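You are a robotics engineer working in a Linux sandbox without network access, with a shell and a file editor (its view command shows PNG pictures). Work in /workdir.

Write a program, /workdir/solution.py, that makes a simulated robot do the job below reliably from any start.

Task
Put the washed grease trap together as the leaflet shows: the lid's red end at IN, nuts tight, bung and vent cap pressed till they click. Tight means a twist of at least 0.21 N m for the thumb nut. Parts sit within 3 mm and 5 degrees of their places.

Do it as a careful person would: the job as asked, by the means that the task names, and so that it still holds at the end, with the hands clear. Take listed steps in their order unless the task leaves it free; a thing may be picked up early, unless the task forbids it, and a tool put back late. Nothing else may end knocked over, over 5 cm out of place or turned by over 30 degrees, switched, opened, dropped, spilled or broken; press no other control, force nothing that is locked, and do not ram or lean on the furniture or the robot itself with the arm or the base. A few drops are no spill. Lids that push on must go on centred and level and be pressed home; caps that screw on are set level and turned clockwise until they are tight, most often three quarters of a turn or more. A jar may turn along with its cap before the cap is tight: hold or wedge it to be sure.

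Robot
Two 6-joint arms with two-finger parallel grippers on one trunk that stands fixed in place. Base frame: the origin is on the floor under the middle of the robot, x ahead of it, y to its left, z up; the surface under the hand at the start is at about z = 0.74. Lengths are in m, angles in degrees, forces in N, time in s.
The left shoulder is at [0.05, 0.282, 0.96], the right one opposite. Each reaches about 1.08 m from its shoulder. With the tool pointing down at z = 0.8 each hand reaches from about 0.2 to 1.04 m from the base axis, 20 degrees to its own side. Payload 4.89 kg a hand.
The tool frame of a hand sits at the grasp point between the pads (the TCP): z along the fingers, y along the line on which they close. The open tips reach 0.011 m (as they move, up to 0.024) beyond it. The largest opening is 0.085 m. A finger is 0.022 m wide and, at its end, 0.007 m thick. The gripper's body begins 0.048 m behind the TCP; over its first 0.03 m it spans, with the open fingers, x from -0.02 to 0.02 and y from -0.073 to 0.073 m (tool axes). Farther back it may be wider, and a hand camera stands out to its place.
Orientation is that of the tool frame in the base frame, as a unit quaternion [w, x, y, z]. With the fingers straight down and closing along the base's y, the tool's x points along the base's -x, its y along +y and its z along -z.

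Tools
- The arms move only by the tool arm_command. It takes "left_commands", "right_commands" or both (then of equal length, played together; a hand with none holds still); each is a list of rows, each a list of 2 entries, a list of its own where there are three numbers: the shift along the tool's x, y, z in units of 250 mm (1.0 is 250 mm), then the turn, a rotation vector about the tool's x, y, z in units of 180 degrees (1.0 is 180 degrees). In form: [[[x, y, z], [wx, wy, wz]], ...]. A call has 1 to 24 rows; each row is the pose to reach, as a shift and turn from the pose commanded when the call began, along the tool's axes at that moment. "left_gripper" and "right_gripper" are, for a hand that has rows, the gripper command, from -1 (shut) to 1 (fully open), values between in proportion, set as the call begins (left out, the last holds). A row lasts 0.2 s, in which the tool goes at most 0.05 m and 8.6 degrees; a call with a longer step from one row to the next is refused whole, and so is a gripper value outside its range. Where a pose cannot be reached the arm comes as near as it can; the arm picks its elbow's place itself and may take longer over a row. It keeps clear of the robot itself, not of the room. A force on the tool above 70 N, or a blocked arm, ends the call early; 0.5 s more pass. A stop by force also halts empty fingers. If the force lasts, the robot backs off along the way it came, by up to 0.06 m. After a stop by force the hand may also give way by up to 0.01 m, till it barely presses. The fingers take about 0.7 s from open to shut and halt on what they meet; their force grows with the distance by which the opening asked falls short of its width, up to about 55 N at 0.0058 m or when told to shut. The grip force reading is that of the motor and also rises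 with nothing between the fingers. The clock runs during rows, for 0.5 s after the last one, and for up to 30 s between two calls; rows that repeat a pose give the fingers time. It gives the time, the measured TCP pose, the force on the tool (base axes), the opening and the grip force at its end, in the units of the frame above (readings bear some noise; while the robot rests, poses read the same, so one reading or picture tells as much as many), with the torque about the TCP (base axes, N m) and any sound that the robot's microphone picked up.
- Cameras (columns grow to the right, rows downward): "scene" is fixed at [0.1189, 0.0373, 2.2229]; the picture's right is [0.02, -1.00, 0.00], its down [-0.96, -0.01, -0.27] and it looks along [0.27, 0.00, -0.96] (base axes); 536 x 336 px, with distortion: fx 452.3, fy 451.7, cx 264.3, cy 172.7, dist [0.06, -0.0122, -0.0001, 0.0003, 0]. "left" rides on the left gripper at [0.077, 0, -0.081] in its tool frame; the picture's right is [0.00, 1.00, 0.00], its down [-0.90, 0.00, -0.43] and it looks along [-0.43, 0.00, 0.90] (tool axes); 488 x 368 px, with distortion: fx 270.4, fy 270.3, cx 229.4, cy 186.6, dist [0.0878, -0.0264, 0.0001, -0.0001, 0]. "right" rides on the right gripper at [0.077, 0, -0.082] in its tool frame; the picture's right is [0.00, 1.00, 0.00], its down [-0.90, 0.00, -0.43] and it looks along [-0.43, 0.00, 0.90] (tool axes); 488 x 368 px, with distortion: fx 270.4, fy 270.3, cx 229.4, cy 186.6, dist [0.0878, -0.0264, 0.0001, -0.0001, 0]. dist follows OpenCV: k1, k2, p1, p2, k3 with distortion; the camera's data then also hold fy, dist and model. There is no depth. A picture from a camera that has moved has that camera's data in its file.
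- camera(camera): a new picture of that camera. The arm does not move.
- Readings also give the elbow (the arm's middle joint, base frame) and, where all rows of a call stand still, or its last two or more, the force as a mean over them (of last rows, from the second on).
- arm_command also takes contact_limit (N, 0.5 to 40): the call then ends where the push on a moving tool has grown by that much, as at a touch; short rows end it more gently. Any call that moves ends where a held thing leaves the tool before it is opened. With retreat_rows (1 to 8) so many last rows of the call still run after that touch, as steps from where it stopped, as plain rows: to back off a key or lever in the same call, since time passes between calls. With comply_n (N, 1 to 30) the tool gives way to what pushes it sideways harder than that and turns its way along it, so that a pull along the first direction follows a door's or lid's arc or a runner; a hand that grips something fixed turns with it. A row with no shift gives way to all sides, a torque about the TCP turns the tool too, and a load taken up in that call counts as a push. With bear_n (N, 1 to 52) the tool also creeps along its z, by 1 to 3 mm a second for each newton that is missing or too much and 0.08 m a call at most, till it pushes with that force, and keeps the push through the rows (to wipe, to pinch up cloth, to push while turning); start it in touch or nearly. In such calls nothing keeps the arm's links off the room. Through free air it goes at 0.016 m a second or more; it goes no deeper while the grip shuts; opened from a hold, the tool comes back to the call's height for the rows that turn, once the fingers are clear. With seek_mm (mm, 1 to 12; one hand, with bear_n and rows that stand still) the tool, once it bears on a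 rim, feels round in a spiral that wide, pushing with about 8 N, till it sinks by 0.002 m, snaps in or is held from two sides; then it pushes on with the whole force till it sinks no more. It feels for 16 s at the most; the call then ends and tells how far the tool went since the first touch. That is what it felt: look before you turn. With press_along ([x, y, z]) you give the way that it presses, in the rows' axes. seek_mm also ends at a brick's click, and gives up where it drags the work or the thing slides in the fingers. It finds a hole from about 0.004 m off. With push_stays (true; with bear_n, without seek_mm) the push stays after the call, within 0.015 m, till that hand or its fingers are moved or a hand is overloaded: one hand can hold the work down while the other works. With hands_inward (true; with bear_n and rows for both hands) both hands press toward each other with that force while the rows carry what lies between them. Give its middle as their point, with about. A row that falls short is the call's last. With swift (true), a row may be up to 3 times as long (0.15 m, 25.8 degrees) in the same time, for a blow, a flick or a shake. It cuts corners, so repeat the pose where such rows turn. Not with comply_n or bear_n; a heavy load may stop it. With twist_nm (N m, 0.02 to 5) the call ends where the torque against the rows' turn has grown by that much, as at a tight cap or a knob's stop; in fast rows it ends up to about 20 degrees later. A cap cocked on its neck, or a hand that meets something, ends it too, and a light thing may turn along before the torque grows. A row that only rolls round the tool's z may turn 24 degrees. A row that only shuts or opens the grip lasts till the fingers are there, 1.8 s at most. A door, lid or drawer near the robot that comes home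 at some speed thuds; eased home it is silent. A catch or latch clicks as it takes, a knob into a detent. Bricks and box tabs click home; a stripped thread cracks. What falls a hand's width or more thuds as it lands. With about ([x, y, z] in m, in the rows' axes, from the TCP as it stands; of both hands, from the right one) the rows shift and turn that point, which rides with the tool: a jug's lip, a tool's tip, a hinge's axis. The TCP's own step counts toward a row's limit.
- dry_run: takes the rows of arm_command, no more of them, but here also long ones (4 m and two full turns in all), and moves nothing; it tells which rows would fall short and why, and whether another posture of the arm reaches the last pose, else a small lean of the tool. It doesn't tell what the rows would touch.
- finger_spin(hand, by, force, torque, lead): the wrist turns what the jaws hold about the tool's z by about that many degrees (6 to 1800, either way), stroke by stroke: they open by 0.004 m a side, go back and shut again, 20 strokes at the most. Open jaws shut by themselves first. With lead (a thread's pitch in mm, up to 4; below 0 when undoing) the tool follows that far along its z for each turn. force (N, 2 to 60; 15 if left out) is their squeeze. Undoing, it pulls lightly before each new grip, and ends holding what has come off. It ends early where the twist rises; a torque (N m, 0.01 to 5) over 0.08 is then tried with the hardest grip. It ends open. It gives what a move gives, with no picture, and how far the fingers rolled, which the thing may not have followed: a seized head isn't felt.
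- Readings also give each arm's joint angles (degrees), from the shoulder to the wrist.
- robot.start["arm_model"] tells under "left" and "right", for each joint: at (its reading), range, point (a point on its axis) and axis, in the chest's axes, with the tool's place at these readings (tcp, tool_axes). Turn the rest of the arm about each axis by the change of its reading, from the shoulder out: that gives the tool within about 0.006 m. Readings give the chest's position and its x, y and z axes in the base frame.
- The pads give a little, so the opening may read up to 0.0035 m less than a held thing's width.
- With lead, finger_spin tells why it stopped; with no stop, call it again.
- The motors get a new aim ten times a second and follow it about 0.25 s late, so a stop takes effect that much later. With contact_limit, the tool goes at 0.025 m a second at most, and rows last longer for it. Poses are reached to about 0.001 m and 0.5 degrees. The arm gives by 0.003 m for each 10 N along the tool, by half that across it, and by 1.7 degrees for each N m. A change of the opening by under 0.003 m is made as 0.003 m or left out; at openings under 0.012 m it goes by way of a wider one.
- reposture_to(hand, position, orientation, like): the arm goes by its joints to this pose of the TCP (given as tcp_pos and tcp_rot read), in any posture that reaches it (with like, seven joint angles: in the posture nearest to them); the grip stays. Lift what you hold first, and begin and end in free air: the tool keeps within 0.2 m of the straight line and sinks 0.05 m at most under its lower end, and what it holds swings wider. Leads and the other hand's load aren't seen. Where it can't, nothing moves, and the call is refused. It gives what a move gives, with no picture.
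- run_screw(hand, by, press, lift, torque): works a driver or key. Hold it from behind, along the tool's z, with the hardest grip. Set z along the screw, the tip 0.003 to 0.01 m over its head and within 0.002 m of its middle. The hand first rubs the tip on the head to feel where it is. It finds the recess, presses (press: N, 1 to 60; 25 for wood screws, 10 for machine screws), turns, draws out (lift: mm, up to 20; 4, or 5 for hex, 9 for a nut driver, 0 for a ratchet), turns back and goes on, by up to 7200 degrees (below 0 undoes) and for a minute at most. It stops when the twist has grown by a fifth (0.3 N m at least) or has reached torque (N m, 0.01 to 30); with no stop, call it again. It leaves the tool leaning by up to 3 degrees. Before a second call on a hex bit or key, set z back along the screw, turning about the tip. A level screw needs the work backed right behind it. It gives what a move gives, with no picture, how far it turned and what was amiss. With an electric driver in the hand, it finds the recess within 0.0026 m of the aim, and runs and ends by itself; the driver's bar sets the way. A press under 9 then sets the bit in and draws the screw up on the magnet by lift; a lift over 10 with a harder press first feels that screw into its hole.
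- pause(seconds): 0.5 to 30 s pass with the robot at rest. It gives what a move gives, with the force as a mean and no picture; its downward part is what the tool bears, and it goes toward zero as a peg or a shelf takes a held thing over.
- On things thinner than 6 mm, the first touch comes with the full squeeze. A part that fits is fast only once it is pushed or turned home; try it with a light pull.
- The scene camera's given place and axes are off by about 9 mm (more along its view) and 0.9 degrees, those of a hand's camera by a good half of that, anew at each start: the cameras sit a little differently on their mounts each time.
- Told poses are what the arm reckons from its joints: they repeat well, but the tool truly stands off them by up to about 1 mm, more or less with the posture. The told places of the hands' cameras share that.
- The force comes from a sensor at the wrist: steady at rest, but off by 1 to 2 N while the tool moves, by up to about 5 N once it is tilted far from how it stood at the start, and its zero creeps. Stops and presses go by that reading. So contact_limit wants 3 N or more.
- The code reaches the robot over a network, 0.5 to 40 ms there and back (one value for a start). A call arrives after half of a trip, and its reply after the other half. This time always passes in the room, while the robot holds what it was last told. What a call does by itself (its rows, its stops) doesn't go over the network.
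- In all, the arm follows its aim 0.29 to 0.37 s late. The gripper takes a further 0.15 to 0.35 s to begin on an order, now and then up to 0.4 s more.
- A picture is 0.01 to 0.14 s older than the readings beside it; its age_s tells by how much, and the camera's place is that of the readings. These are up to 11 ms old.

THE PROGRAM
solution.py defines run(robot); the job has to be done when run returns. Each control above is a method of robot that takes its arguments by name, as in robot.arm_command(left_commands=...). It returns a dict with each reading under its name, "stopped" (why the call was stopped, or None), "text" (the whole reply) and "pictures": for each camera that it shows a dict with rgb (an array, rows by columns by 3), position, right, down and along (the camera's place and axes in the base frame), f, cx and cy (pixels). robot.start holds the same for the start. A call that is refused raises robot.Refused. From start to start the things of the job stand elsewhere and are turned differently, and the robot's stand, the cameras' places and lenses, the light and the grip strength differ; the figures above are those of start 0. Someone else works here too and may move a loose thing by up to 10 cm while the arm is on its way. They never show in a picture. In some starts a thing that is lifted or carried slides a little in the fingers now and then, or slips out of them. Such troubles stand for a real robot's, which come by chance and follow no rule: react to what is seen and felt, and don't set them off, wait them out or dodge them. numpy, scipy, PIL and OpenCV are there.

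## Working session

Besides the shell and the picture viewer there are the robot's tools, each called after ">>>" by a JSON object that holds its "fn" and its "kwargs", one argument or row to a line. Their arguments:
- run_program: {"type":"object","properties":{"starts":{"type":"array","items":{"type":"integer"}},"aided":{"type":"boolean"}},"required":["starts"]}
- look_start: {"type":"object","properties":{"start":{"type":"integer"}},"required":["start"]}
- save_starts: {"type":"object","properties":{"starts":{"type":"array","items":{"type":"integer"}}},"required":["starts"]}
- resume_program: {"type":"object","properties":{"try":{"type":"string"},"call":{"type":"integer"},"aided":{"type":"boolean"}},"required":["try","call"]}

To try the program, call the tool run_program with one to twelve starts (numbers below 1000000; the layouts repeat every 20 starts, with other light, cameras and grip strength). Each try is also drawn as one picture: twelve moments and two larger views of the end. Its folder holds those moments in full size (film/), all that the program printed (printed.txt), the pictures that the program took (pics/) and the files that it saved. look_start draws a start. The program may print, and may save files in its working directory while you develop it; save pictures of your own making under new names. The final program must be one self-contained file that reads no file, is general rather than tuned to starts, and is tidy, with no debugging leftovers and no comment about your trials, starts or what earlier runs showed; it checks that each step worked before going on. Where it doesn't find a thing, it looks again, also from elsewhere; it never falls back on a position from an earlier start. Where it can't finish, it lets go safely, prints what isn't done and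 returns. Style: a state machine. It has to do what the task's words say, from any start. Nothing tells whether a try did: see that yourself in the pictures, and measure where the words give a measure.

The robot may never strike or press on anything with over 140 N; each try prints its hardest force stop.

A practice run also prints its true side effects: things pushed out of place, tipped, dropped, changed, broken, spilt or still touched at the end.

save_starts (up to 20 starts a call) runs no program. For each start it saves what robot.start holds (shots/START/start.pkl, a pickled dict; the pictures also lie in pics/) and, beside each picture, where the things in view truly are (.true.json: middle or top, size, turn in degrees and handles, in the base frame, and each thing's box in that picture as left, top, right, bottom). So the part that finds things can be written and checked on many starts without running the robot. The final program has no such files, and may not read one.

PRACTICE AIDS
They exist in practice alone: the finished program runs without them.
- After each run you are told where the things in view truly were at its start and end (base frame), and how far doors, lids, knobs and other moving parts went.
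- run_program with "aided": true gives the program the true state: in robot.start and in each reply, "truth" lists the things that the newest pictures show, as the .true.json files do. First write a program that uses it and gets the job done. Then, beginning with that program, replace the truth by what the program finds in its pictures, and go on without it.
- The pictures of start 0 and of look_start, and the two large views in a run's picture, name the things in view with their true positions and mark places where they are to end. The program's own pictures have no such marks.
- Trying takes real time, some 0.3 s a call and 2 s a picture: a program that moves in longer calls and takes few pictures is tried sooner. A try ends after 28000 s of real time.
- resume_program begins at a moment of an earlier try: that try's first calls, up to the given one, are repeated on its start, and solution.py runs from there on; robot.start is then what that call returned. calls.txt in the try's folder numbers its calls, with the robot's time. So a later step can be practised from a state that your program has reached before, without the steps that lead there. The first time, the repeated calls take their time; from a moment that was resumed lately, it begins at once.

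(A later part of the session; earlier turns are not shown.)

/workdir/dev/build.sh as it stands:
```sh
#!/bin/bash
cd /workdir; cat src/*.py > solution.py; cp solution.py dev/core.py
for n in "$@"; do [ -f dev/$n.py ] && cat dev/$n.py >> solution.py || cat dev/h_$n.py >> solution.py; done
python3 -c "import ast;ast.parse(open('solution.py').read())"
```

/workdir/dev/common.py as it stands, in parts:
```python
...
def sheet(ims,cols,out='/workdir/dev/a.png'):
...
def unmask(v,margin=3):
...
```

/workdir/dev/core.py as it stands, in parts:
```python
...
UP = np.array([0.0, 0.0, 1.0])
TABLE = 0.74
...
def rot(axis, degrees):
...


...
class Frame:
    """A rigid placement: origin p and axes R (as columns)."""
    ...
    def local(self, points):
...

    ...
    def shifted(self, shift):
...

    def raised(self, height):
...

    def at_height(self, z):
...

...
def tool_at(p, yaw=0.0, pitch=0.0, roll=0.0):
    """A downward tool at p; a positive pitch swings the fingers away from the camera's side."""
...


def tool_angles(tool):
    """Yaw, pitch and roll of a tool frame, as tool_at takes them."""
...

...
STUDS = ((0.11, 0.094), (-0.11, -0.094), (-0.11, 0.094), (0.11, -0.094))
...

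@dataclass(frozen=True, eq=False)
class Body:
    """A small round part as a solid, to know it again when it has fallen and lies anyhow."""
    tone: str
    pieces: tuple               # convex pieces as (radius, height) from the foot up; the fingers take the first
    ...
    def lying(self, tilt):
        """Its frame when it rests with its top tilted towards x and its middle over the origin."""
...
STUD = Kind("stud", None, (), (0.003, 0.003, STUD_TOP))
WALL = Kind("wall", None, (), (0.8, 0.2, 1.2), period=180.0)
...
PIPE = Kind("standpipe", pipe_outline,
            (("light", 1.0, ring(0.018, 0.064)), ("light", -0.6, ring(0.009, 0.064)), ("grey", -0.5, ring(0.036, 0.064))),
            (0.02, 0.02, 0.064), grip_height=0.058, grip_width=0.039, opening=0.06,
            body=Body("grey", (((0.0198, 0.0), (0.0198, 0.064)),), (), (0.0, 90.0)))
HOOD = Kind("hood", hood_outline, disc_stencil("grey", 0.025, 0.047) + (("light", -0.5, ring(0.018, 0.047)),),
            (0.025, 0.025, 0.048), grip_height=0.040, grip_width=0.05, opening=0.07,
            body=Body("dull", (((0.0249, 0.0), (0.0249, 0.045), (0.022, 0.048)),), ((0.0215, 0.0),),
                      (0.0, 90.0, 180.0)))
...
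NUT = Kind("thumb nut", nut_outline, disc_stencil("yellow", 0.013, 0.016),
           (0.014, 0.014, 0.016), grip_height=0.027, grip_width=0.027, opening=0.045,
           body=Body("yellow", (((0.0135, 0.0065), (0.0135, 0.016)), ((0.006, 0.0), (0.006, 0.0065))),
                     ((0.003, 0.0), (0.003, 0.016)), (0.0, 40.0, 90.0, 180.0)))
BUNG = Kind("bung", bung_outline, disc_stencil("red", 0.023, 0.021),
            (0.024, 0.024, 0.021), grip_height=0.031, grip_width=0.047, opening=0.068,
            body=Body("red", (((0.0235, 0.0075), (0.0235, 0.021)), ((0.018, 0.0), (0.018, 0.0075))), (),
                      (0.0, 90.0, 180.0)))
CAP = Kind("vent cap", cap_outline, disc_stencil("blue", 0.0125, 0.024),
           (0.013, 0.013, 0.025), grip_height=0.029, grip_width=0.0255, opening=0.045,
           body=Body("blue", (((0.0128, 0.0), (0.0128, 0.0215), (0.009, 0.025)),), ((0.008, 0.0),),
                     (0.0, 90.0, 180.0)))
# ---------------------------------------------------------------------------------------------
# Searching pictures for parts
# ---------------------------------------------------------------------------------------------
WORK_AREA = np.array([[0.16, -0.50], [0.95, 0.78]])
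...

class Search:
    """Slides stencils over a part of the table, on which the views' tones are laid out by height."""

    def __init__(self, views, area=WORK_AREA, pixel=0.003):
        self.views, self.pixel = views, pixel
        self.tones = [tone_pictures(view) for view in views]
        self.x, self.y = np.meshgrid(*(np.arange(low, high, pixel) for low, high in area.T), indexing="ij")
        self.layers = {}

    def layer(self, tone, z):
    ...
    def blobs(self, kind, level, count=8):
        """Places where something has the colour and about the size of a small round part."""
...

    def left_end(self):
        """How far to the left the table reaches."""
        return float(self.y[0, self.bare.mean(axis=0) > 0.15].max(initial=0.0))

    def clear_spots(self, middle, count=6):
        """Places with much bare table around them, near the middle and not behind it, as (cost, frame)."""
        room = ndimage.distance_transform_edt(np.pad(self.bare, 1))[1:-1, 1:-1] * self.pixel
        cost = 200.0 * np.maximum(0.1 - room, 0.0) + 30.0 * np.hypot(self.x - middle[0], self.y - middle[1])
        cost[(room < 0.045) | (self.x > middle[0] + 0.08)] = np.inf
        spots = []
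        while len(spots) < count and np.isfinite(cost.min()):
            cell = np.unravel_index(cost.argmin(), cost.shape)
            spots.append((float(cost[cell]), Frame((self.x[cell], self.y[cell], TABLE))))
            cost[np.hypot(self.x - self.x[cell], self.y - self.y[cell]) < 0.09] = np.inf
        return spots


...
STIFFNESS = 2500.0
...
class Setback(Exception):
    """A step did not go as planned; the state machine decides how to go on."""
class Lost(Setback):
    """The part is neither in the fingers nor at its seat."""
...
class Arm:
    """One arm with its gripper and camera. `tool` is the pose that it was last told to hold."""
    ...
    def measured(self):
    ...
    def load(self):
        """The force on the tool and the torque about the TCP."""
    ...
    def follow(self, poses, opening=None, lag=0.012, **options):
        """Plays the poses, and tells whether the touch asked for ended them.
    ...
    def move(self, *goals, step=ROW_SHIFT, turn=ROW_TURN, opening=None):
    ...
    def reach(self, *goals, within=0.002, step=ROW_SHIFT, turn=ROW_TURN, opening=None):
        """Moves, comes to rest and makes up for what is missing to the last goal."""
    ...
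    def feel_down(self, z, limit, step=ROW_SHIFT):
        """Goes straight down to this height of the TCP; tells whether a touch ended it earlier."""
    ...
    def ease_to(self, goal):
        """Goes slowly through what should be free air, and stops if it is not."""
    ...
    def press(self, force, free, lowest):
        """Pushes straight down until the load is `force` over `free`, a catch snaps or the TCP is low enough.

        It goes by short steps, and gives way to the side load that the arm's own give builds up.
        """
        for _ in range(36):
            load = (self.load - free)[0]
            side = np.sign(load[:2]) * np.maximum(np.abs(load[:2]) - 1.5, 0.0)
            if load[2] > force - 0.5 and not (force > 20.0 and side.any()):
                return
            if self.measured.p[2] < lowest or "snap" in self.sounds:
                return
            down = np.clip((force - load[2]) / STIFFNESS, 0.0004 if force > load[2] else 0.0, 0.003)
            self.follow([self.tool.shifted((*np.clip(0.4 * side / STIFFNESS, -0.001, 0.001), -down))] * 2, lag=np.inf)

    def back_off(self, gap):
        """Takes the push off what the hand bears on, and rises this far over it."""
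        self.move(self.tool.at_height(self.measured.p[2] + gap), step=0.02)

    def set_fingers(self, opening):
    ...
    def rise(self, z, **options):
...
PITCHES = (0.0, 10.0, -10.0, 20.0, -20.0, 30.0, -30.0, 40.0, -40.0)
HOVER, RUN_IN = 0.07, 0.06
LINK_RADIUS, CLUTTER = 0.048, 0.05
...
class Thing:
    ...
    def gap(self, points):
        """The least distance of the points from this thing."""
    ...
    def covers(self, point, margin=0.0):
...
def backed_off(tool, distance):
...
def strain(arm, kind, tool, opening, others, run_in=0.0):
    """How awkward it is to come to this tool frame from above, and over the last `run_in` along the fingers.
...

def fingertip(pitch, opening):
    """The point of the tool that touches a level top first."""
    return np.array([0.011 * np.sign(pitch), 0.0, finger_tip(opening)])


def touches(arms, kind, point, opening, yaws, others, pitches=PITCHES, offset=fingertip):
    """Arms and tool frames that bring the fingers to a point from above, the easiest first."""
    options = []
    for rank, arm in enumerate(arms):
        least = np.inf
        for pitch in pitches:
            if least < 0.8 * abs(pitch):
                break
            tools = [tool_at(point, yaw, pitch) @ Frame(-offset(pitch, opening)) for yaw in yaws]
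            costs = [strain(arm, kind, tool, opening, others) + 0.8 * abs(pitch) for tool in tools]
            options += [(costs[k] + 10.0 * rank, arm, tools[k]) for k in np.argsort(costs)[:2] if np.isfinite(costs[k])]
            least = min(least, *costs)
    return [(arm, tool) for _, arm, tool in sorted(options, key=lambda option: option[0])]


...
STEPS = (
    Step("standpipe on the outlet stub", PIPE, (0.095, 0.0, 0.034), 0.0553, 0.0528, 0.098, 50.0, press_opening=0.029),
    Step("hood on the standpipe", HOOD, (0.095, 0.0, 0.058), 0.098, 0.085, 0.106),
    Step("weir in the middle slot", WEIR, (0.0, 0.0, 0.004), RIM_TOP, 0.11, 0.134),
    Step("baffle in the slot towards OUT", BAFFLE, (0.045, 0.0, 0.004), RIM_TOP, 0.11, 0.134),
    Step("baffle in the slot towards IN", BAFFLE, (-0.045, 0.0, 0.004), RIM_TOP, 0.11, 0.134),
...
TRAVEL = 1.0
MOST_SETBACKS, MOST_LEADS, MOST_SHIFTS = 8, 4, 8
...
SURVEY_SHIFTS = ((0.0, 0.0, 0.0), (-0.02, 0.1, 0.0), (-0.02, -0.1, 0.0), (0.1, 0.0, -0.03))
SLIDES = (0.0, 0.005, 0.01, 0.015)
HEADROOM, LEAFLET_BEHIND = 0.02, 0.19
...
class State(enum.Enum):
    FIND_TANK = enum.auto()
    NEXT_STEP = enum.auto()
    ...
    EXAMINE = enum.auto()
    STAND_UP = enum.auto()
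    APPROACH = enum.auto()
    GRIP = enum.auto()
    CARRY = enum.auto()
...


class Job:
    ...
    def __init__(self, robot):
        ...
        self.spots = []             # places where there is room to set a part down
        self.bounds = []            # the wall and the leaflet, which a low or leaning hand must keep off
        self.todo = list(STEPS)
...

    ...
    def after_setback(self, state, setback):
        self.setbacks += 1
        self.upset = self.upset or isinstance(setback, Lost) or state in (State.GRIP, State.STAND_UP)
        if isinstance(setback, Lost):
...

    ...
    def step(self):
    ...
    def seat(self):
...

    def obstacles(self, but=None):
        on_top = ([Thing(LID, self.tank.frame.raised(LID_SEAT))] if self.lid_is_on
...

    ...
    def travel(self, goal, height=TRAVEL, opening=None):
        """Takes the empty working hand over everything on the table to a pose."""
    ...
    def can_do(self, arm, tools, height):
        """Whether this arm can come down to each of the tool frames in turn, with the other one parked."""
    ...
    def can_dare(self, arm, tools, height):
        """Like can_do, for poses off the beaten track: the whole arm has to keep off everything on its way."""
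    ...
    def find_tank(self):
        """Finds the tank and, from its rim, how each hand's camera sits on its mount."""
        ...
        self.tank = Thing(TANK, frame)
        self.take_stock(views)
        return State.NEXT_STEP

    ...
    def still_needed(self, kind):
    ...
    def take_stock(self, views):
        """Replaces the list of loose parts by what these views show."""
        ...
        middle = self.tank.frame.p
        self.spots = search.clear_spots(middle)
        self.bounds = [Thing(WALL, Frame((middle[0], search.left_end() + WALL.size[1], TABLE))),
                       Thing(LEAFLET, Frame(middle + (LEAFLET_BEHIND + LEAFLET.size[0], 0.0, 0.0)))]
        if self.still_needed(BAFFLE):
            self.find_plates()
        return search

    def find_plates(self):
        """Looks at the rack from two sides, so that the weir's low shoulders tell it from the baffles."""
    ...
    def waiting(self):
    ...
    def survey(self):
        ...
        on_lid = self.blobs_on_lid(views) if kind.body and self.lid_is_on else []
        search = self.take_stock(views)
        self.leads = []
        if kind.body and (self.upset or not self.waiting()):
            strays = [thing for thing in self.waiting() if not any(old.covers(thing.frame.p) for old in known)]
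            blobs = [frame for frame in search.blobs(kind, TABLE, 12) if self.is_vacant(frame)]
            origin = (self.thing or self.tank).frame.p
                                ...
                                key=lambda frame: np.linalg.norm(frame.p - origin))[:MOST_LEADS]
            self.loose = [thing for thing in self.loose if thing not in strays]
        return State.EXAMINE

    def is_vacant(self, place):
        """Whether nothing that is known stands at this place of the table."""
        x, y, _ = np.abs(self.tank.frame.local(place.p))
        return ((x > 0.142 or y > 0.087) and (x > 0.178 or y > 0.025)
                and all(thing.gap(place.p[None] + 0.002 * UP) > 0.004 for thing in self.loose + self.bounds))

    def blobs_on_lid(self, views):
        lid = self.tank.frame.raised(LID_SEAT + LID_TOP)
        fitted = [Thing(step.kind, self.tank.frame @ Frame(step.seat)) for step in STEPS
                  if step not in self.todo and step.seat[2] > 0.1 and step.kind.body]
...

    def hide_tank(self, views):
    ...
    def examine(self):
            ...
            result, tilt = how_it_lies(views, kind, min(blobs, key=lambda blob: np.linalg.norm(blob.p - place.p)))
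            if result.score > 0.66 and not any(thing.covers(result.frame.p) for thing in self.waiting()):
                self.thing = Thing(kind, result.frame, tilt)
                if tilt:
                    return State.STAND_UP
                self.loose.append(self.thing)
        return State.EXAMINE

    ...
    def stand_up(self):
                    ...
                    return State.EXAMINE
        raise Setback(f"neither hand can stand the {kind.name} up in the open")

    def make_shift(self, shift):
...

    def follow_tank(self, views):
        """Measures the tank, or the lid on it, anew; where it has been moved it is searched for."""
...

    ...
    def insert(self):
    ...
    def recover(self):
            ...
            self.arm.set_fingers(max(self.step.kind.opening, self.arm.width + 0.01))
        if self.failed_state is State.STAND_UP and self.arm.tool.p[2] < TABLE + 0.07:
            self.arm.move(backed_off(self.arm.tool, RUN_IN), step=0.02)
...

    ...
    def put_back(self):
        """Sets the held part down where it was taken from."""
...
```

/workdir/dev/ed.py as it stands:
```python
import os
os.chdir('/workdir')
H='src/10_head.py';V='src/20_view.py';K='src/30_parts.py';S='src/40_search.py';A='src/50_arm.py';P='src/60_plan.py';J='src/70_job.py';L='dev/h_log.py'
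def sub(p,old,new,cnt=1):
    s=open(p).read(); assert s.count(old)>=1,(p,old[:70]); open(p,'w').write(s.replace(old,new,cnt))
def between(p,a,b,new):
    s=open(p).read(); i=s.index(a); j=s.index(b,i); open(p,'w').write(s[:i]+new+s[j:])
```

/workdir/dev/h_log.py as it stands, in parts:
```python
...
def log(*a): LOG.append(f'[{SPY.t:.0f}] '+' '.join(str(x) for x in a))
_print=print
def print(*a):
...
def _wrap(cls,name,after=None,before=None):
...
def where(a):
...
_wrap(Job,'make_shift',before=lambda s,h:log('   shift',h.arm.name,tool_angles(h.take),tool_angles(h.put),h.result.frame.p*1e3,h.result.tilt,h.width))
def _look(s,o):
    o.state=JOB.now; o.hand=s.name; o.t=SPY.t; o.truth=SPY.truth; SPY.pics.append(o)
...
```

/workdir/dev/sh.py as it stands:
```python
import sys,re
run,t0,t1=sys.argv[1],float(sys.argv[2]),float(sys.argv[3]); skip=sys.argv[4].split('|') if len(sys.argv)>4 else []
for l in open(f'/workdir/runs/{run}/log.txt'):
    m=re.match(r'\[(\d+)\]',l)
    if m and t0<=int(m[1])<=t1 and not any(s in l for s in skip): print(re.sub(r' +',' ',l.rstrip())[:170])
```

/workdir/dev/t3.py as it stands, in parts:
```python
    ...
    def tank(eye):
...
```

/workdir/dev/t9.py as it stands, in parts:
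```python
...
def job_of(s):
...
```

```bash
cd /workdir
cat > /tmp/e.py <<'E'
from ed import *
between(A,'        """Pushes straight down until','    def back_off','''        """Pushes down by short steps until the load is `force` over `free`, a catch snaps or the TCP is low enough."""
        for _ in range(30):
            missing = force - (self.load - free)[0, 2]
            if missing < 0.5 or self.measured.p[2] < lowest or "snap" in self.sounds:
                return
            self.follow([self.tool.raised(-np.clip(missing / STIFFNESS, 0.0004, 0.003))] * 2, lag=np.inf)

''')
between(S,'    def left_end','    def clear_spots','''    def table_top(self):
        """The corners of the table, as far as it lies in the area."""
        labels, _ = ndimage.label(ndimage.binary_opening(self.bare, iterations=3))
        top = labels == np.bincount(labels.ravel(), weights=(labels > 0).ravel()).argmax()
        return cv2.convexHull(np.stack([self.x[top], self.y[top]], axis=1).astype(np.float32))[:, 0]

''')
sub(S,'''class Search:''','''def inset(polygon, point):
    """How far a point lies within a polygon."""
    return cv2.pointPolygonTest(polygon, (float(point[0]), float(point[1])), True)


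class Search:''')
sub(K,'''

@dataclass(frozen=True, eq=False)
class Kind:''','''
    def summit(self, tilt):
        """The middle of what is highest when it rests so."""
        points = self.lying(tilt)(np.vstack(self.hulls))
        return points[points[:, 2] > points[:, 2].max() - 0.001].mean(axis=0)


@dataclass(frozen=True, eq=False)
class Kind:''')
sub(P,'HOVER, RUN_IN = 0.07, 0.06','HOVER, RUN_IN, DRAG_LENGTH = 0.07, 0.06, 0.06')
sub(P,'def fingertip(','''def ways_out(thing, table, others):
    """The shifts that draw a part clear of its neighbours, the best first. One that could roll goes lengthwise."""
    turns = (0.0, 25.0, 155.0, 180.0, 205.0, 335.0) if thing.tilt == 90.0 else np.arange(0.0, 360.0, 30.0)
    found = []
    for turn in turns:
        way = DRAG_LENGTH * rot("z", thing.frame.yaw + turn)[:, 0]
        track = np.linspace(thing.frame.p, thing.frame.p + way, 7) + 0.005 * UP
        gaps = [min(other.gap(point[None]) for other in others) for point in track]
        room = min(gaps[-1], inset(table, track[-1]) - 0.02)
        if min(gaps) > min(gaps[0], thing.kind.size[0]) - 0.002 and room > thing.kind.size[0]:
            found.append((room, way))
    return [way for _, way in sorted(found, key=lambda option: -option[0])]


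def fingertip(''')
sub(P,'pitches=PITCHES, offset=fingertip):','pitches=PITCHES, offset=fingertip, run_in=0.0):')
sub(P,'strain(arm, kind, tool, opening, others) + 0.8','strain(arm, kind, tool, opening, others, run_in) + 0.8')
sub(J,'    STAND_UP = enum.auto()\n','    STAND_UP = enum.auto()\n    DRAG = enum.auto()\n')
sub(J,'        self.bounds = []   ','        self.table = None           # the corners of the table\'s top\n        self.bounds = []   ')
sub(J,'''        self.spots = search.clear_spots(middle)
''','''        self.spots, self.table = search.clear_spots(middle), search.table_top()
''')
sub(J,'search.left_end() + WALL','self.table[:, 1].max() + WALL')
between(J,'    def obstacles','    def use','''    def on_tank(self):
        """What stands on the rim, or on the lid at the seats of the other steps."""
        if not self.lid_is_on:
            return [Thing(STUD, self.tank.frame @ Frame((x, y, 0.0))) for x, y in STUDS]
        return [Thing(step.kind, self.tank.frame @ Frame(step.seat)) for step in STEPS
                if step.seat[2] > 0.1 and step is not self.step]

    def obstacles(self, but=None):
        return [self.tank] + self.on_tank() + [thing for thing in self.loose if thing is not but]

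''')
between(J,'            blobs = [frame for frame in search.blobs(kind, TABLE, 12)','            self.loose = [thing for thing in self.loose if thing not in strays]','''            blobs = [frame for frame in search.blobs(kind, TABLE, 40) if self.is_vacant(frame)]
            origin = (self.thing or self.tank).frame.p

            def nearest(frames):
                return sorted(frames, key=lambda frame: np.linalg.norm(frame.p - origin))

            shaded = nearest(self.tank.frame @ Frame((x, y, 0.0)) for x, y in UNDER_RIM)
            self.leads = nearest([thing.frame for thing in strays] + on_lid + blobs)[:MOST_LEADS]
            self.leads += [shaded[0], shaded[1 + self.setbacks % 4]]
''')
sub(J,'SLIDES = (','UNDER_RIM = ((0.18, 0.05), (0.18, -0.05), (-0.18, 0.05), (-0.18, -0.05),\n             *itertools.product((-0.08, 0.08), (-0.125, 0.125)))\nSLIDES = (')
sub(J,'''        """Whether nothing that is known stands at this place of the table."""''','''        """Whether this place is on the table, and nothing that is known stands there."""''')
sub(J,'''(x > 0.178 or y > 0.025)
''','''(x > 0.178 or y > 0.025) and inset(self.table, place.p) > 0.004
''')
between(J,'        fitted = [Thing(step.kind','        marks = ','''        fitted = [thing for thing in self.on_tank() if thing.kind.body]
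''')
sub(J,'''            if result.score > 0.66 and not any(thing.covers(result.frame.p) for thing in self.waiting()):
                self.thing = Thing(kind, result.frame, tilt)
                if tilt:
                    return State.STAND_UP
                self.loose.append(self.thing)
''','''            clear, huddled = result.score > 0.66, kind is NUT and result.score > 0.35
            if (clear or huddled) and not any(thing.covers(result.frame.p) for thing in self.waiting()):
                self.thing = Thing(kind, result.frame, tilt if clear else 0.0)
                if tilt or not clear:
                    return State.STAND_UP if clear else State.DRAG
                self.loose.append(self.thing)
''')
sub(J,'''        raise Setback(f"neither hand can stand the {kind.name} up in the open")
''','''        return State.DRAG
''')
sub(J,'    def follow_tank','''    def drag(self):
        """Draws a part out of a place where it can't be gripped, with the shut finger tips on its top."""
        self.shifts += 1
        thing, kind, others = self.thing, self.step.kind, self.obstacles() + self.bounds
        ways = ways_out(thing, self.table, others) if self.shifts <= MOST_SHIFTS else []
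        options = touches(self.arms, kind, thing.frame(kind.body.summit(thing.tilt)), 0.0, np.arange(0.0, 360.0, 15.0),
                          others, PITCHES + (50.0, -50.0), run_in=RUN_IN) if ways else []
        for way, (arm, tool) in itertools.product(ways[:3], options[:6]):
            entry, end = backed_off(tool, RUN_IN), tool.shifted(way)
            if np.isfinite(strain(arm, kind, end, 0.0, others)) and self.can_dare(arm, [entry, end], TRAVEL):
                self.travel(entry, opening=0.0)
                arm.ease_to(backed_off(tool, 0.015))
                free = arm.load
                if arm.feel_down(tool.p[2] - 0.008, 4.0, 0.002):
                    arm.press(5.0, free, tool.p[2] - 0.008)
                arm.move(arm.tool.shifted(way), step=0.004)
                arm.back_off(0.02)
                self.leads.insert(0, thing.frame.shifted(0.8 * way))
                return State.EXAMINE
        raise Setback(f"neither hand can get at the {kind.name}")

    def follow_tank''')
sub(J,'state in (State.GRIP, State.STAND_UP)','state in (State.GRIP, State.STAND_UP, State.DRAG)')
sub(J,'if self.failed_state is State.STAND_UP and self.arm.tool','if self.failed_state in (State.STAND_UP, State.DRAG) and self.arm.tool')
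E
dev/py /tmp/e.py; dev/build.sh log
cat > /tmp/t.py <<'E'
from t9 import *
ims=[]
for run,s,t0 in (('030_start17',17,2150),('030_start8',8,765),('030_start2',2,1677),('030_start10',10,2254)):
    V=[unmask(v) for v in load(run) if v.state=='survey' and v.t>t0-1][:4]
    J=job_of(s); J.todo=list(STEPS[-2:]); J.loose=[]
    J.hide_tank(V); S=Search(V); J.table=S.table_top()
    b=S.blobs(BUNG,TABLE,40); print(s,len(b),[np.round(f.p[:2]*1e3) for f in b if J.is_vacant(f)])
    im=np.dstack([S.layer('red',TABLE+.0126),S.bare*.5,S.bare*.5]); im=(im*255).astype(np.uint8).copy()
    cv2.polylines(im,[np.round((J.table-WORK_AREA[0])/S.pixel)[:,::-1].astype(np.int32)],True,(255,255,0)); ims.append(im[::-1,::-1])
sheet(ims,2)
E
dev/py /tmp/t.py
```

```text
17 40 [array([703., 403.]), array([553., 205.])]
8 16 [array([283.,  97.])]
2 17 [array([259., -32.]), array([481., 256.])]
10 19 [array([688., 319.])]
```

View /workdir/dev/a.png

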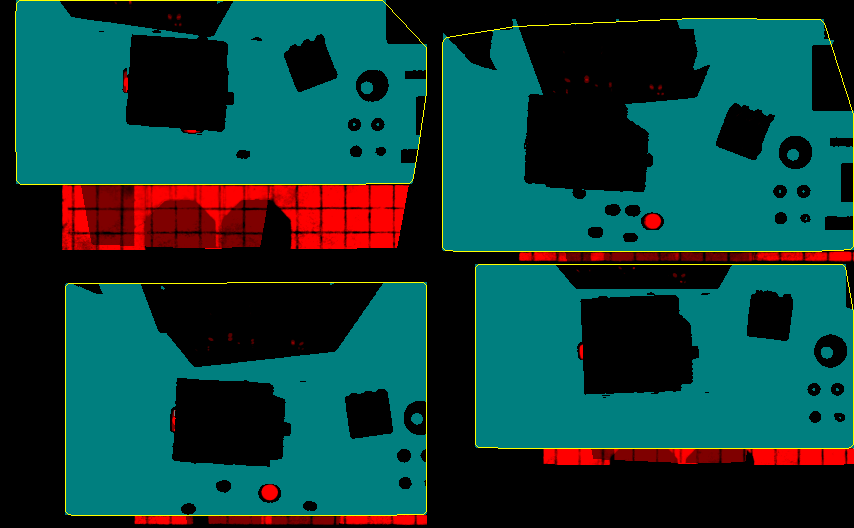

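```bash
cd /workdir; cat > /tmp/e.py <<'E'
from ed import *
sub(J,'''            blobs = [frame for frame in search.blobs(kind, TABLE, 40) if self.is_vacant(frame)]
''','''            search = Search(views, np.array([self.table.min(axis=0), self.table.max(axis=0)]))
            blobs = [frame for frame in search.blobs(kind, TABLE, 12) if self.is_vacant(frame)]
''')
sub(J,'        search = self.take_stock(views)\n','        self.take_stock(views)\n')
sub(J,'            self.find_plates()\n        return search\n','            self.find_plates()\n')
sub(L,"def _look(s,o):","""_wrap(Job,'drag',lambda s,o:log('   dragged',s.arm.name,tool_angles(s.arm.tool),(s.leads[0].p-s.thing.frame.p)*1250))
_ease=Arm.ease_to
def ease_to(s,goal):
    try: _ease(s,goal)
    except Setback: log('   MET',s.name,where(s) if JOB.tank else '',tool_angles(s.tool),goal.p*1e3); raise
Arm.ease_to=ease_to
def _look(s,o):""")
E
dev/py /tmp/e.py
cat > dev/x5.py <<'E'
def toss(J,rng):
    a=J.arm; k=J.step.kind; a.rise(TRAVEL,step=.03); m=J.tank.frame.p
    for n in range(1500):
        ang=rng.uniform(0,360); d=rot('z',ang)[:,0]; q=d/max(abs(d[0])/.142,abs(d[1])/.087)
        out=np.array([np.sign(q[0]),0,0]) if abs(q[0])>.1419 else np.array([0,np.sign(q[1]),0])
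        p=J.tank.frame(q+out*(k.size[0]+rng.uniform(.02,.04))); p[2]=TABLE+k.grip_height*.7+rng.uniform(.02,.05); o=J.tank.frame.R@out
        pitch=rng.choice([-60,-50,45,35]); t=tool_at(p,np.degrees(np.arctan2(o[1],o[0]))+180*(pitch>0)+rng.uniform(-25,25),pitch)
        if p[0]>m[0]+.03 or min(x.gap(np.array([[p[0],p[1],TABLE+.002]])) for x in J.loose+J.bounds)<k.size[0]+.02: continue
        if strain(a,k,t,k.opening,J.obstacles()+J.bounds,RUN_IN)<25 and J.can_dare(a,[backed_off(t,RUN_IN)],TRAVEL) and J.can_do(a,[t],TRAVEL): break
    else: log('no toss'); return
    e=backed_off(t,RUN_IN); a.reach(e.at_height(TRAVEL)); a.move(e,t,step=.02); a.set_fingers(k.opening); log('TOSS',k.name,J.tank.frame.local(p)*1e3,tool_angles(t)); a.move(e)
    raise Lost('tossed')
def go(J):
    rng=np.random.default_rng(int(J.robot.start['pictures']['left']['f']*1e4)); res=[]
    J.find_tank()
    for kind in (NUT,CAP,BUNG,HOOD,PIPE):
        st=next(s for s in STEPS if s.kind is kind); J.todo=[st]+[s for s in STEPS if s is not st]
        state=State.NEXT_STEP; tossed=False; force=rng.random()<.6; J.upset=False; n0=J.still_needed(kind)
        while state is not State.WITHDRAW:
            try:
                if state is State.CARRY:
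                    if tossed: J.put_back(); J.arm.rise(TRAVEL); J.loose.append(J.thing); break
                    tossed=True; toss(J,rng)
                if tossed and force and (state is State.STAND_UP or state is State.APPROACH and J.thing in J.loose and J.leads is not None and J.now=='examine'):
                    force=False; J.loose=[t for t in J.loose if t is not J.thing]; state=State.DRAG; log('FORCED')
                state=getattr(J,state.name.lower())()
            except (Setback,J.robot.Refused) as e:
                log('##',f'{kind.name}: {e}'); state=J.after_setback(state,e)
                if J.setbacks>3 and state is State.RECOVER and J.held is None: J.recover(); state=State.WITHDRAW
        res.append(f'{kind.name}:{"FAIL" if state is State.WITHDRAW else "ok"}/{J.shifts}/{J.setbacks}')
    _print(' '.join(res))
E
dev/build.sh log res x5
```

```text
(no output)
```

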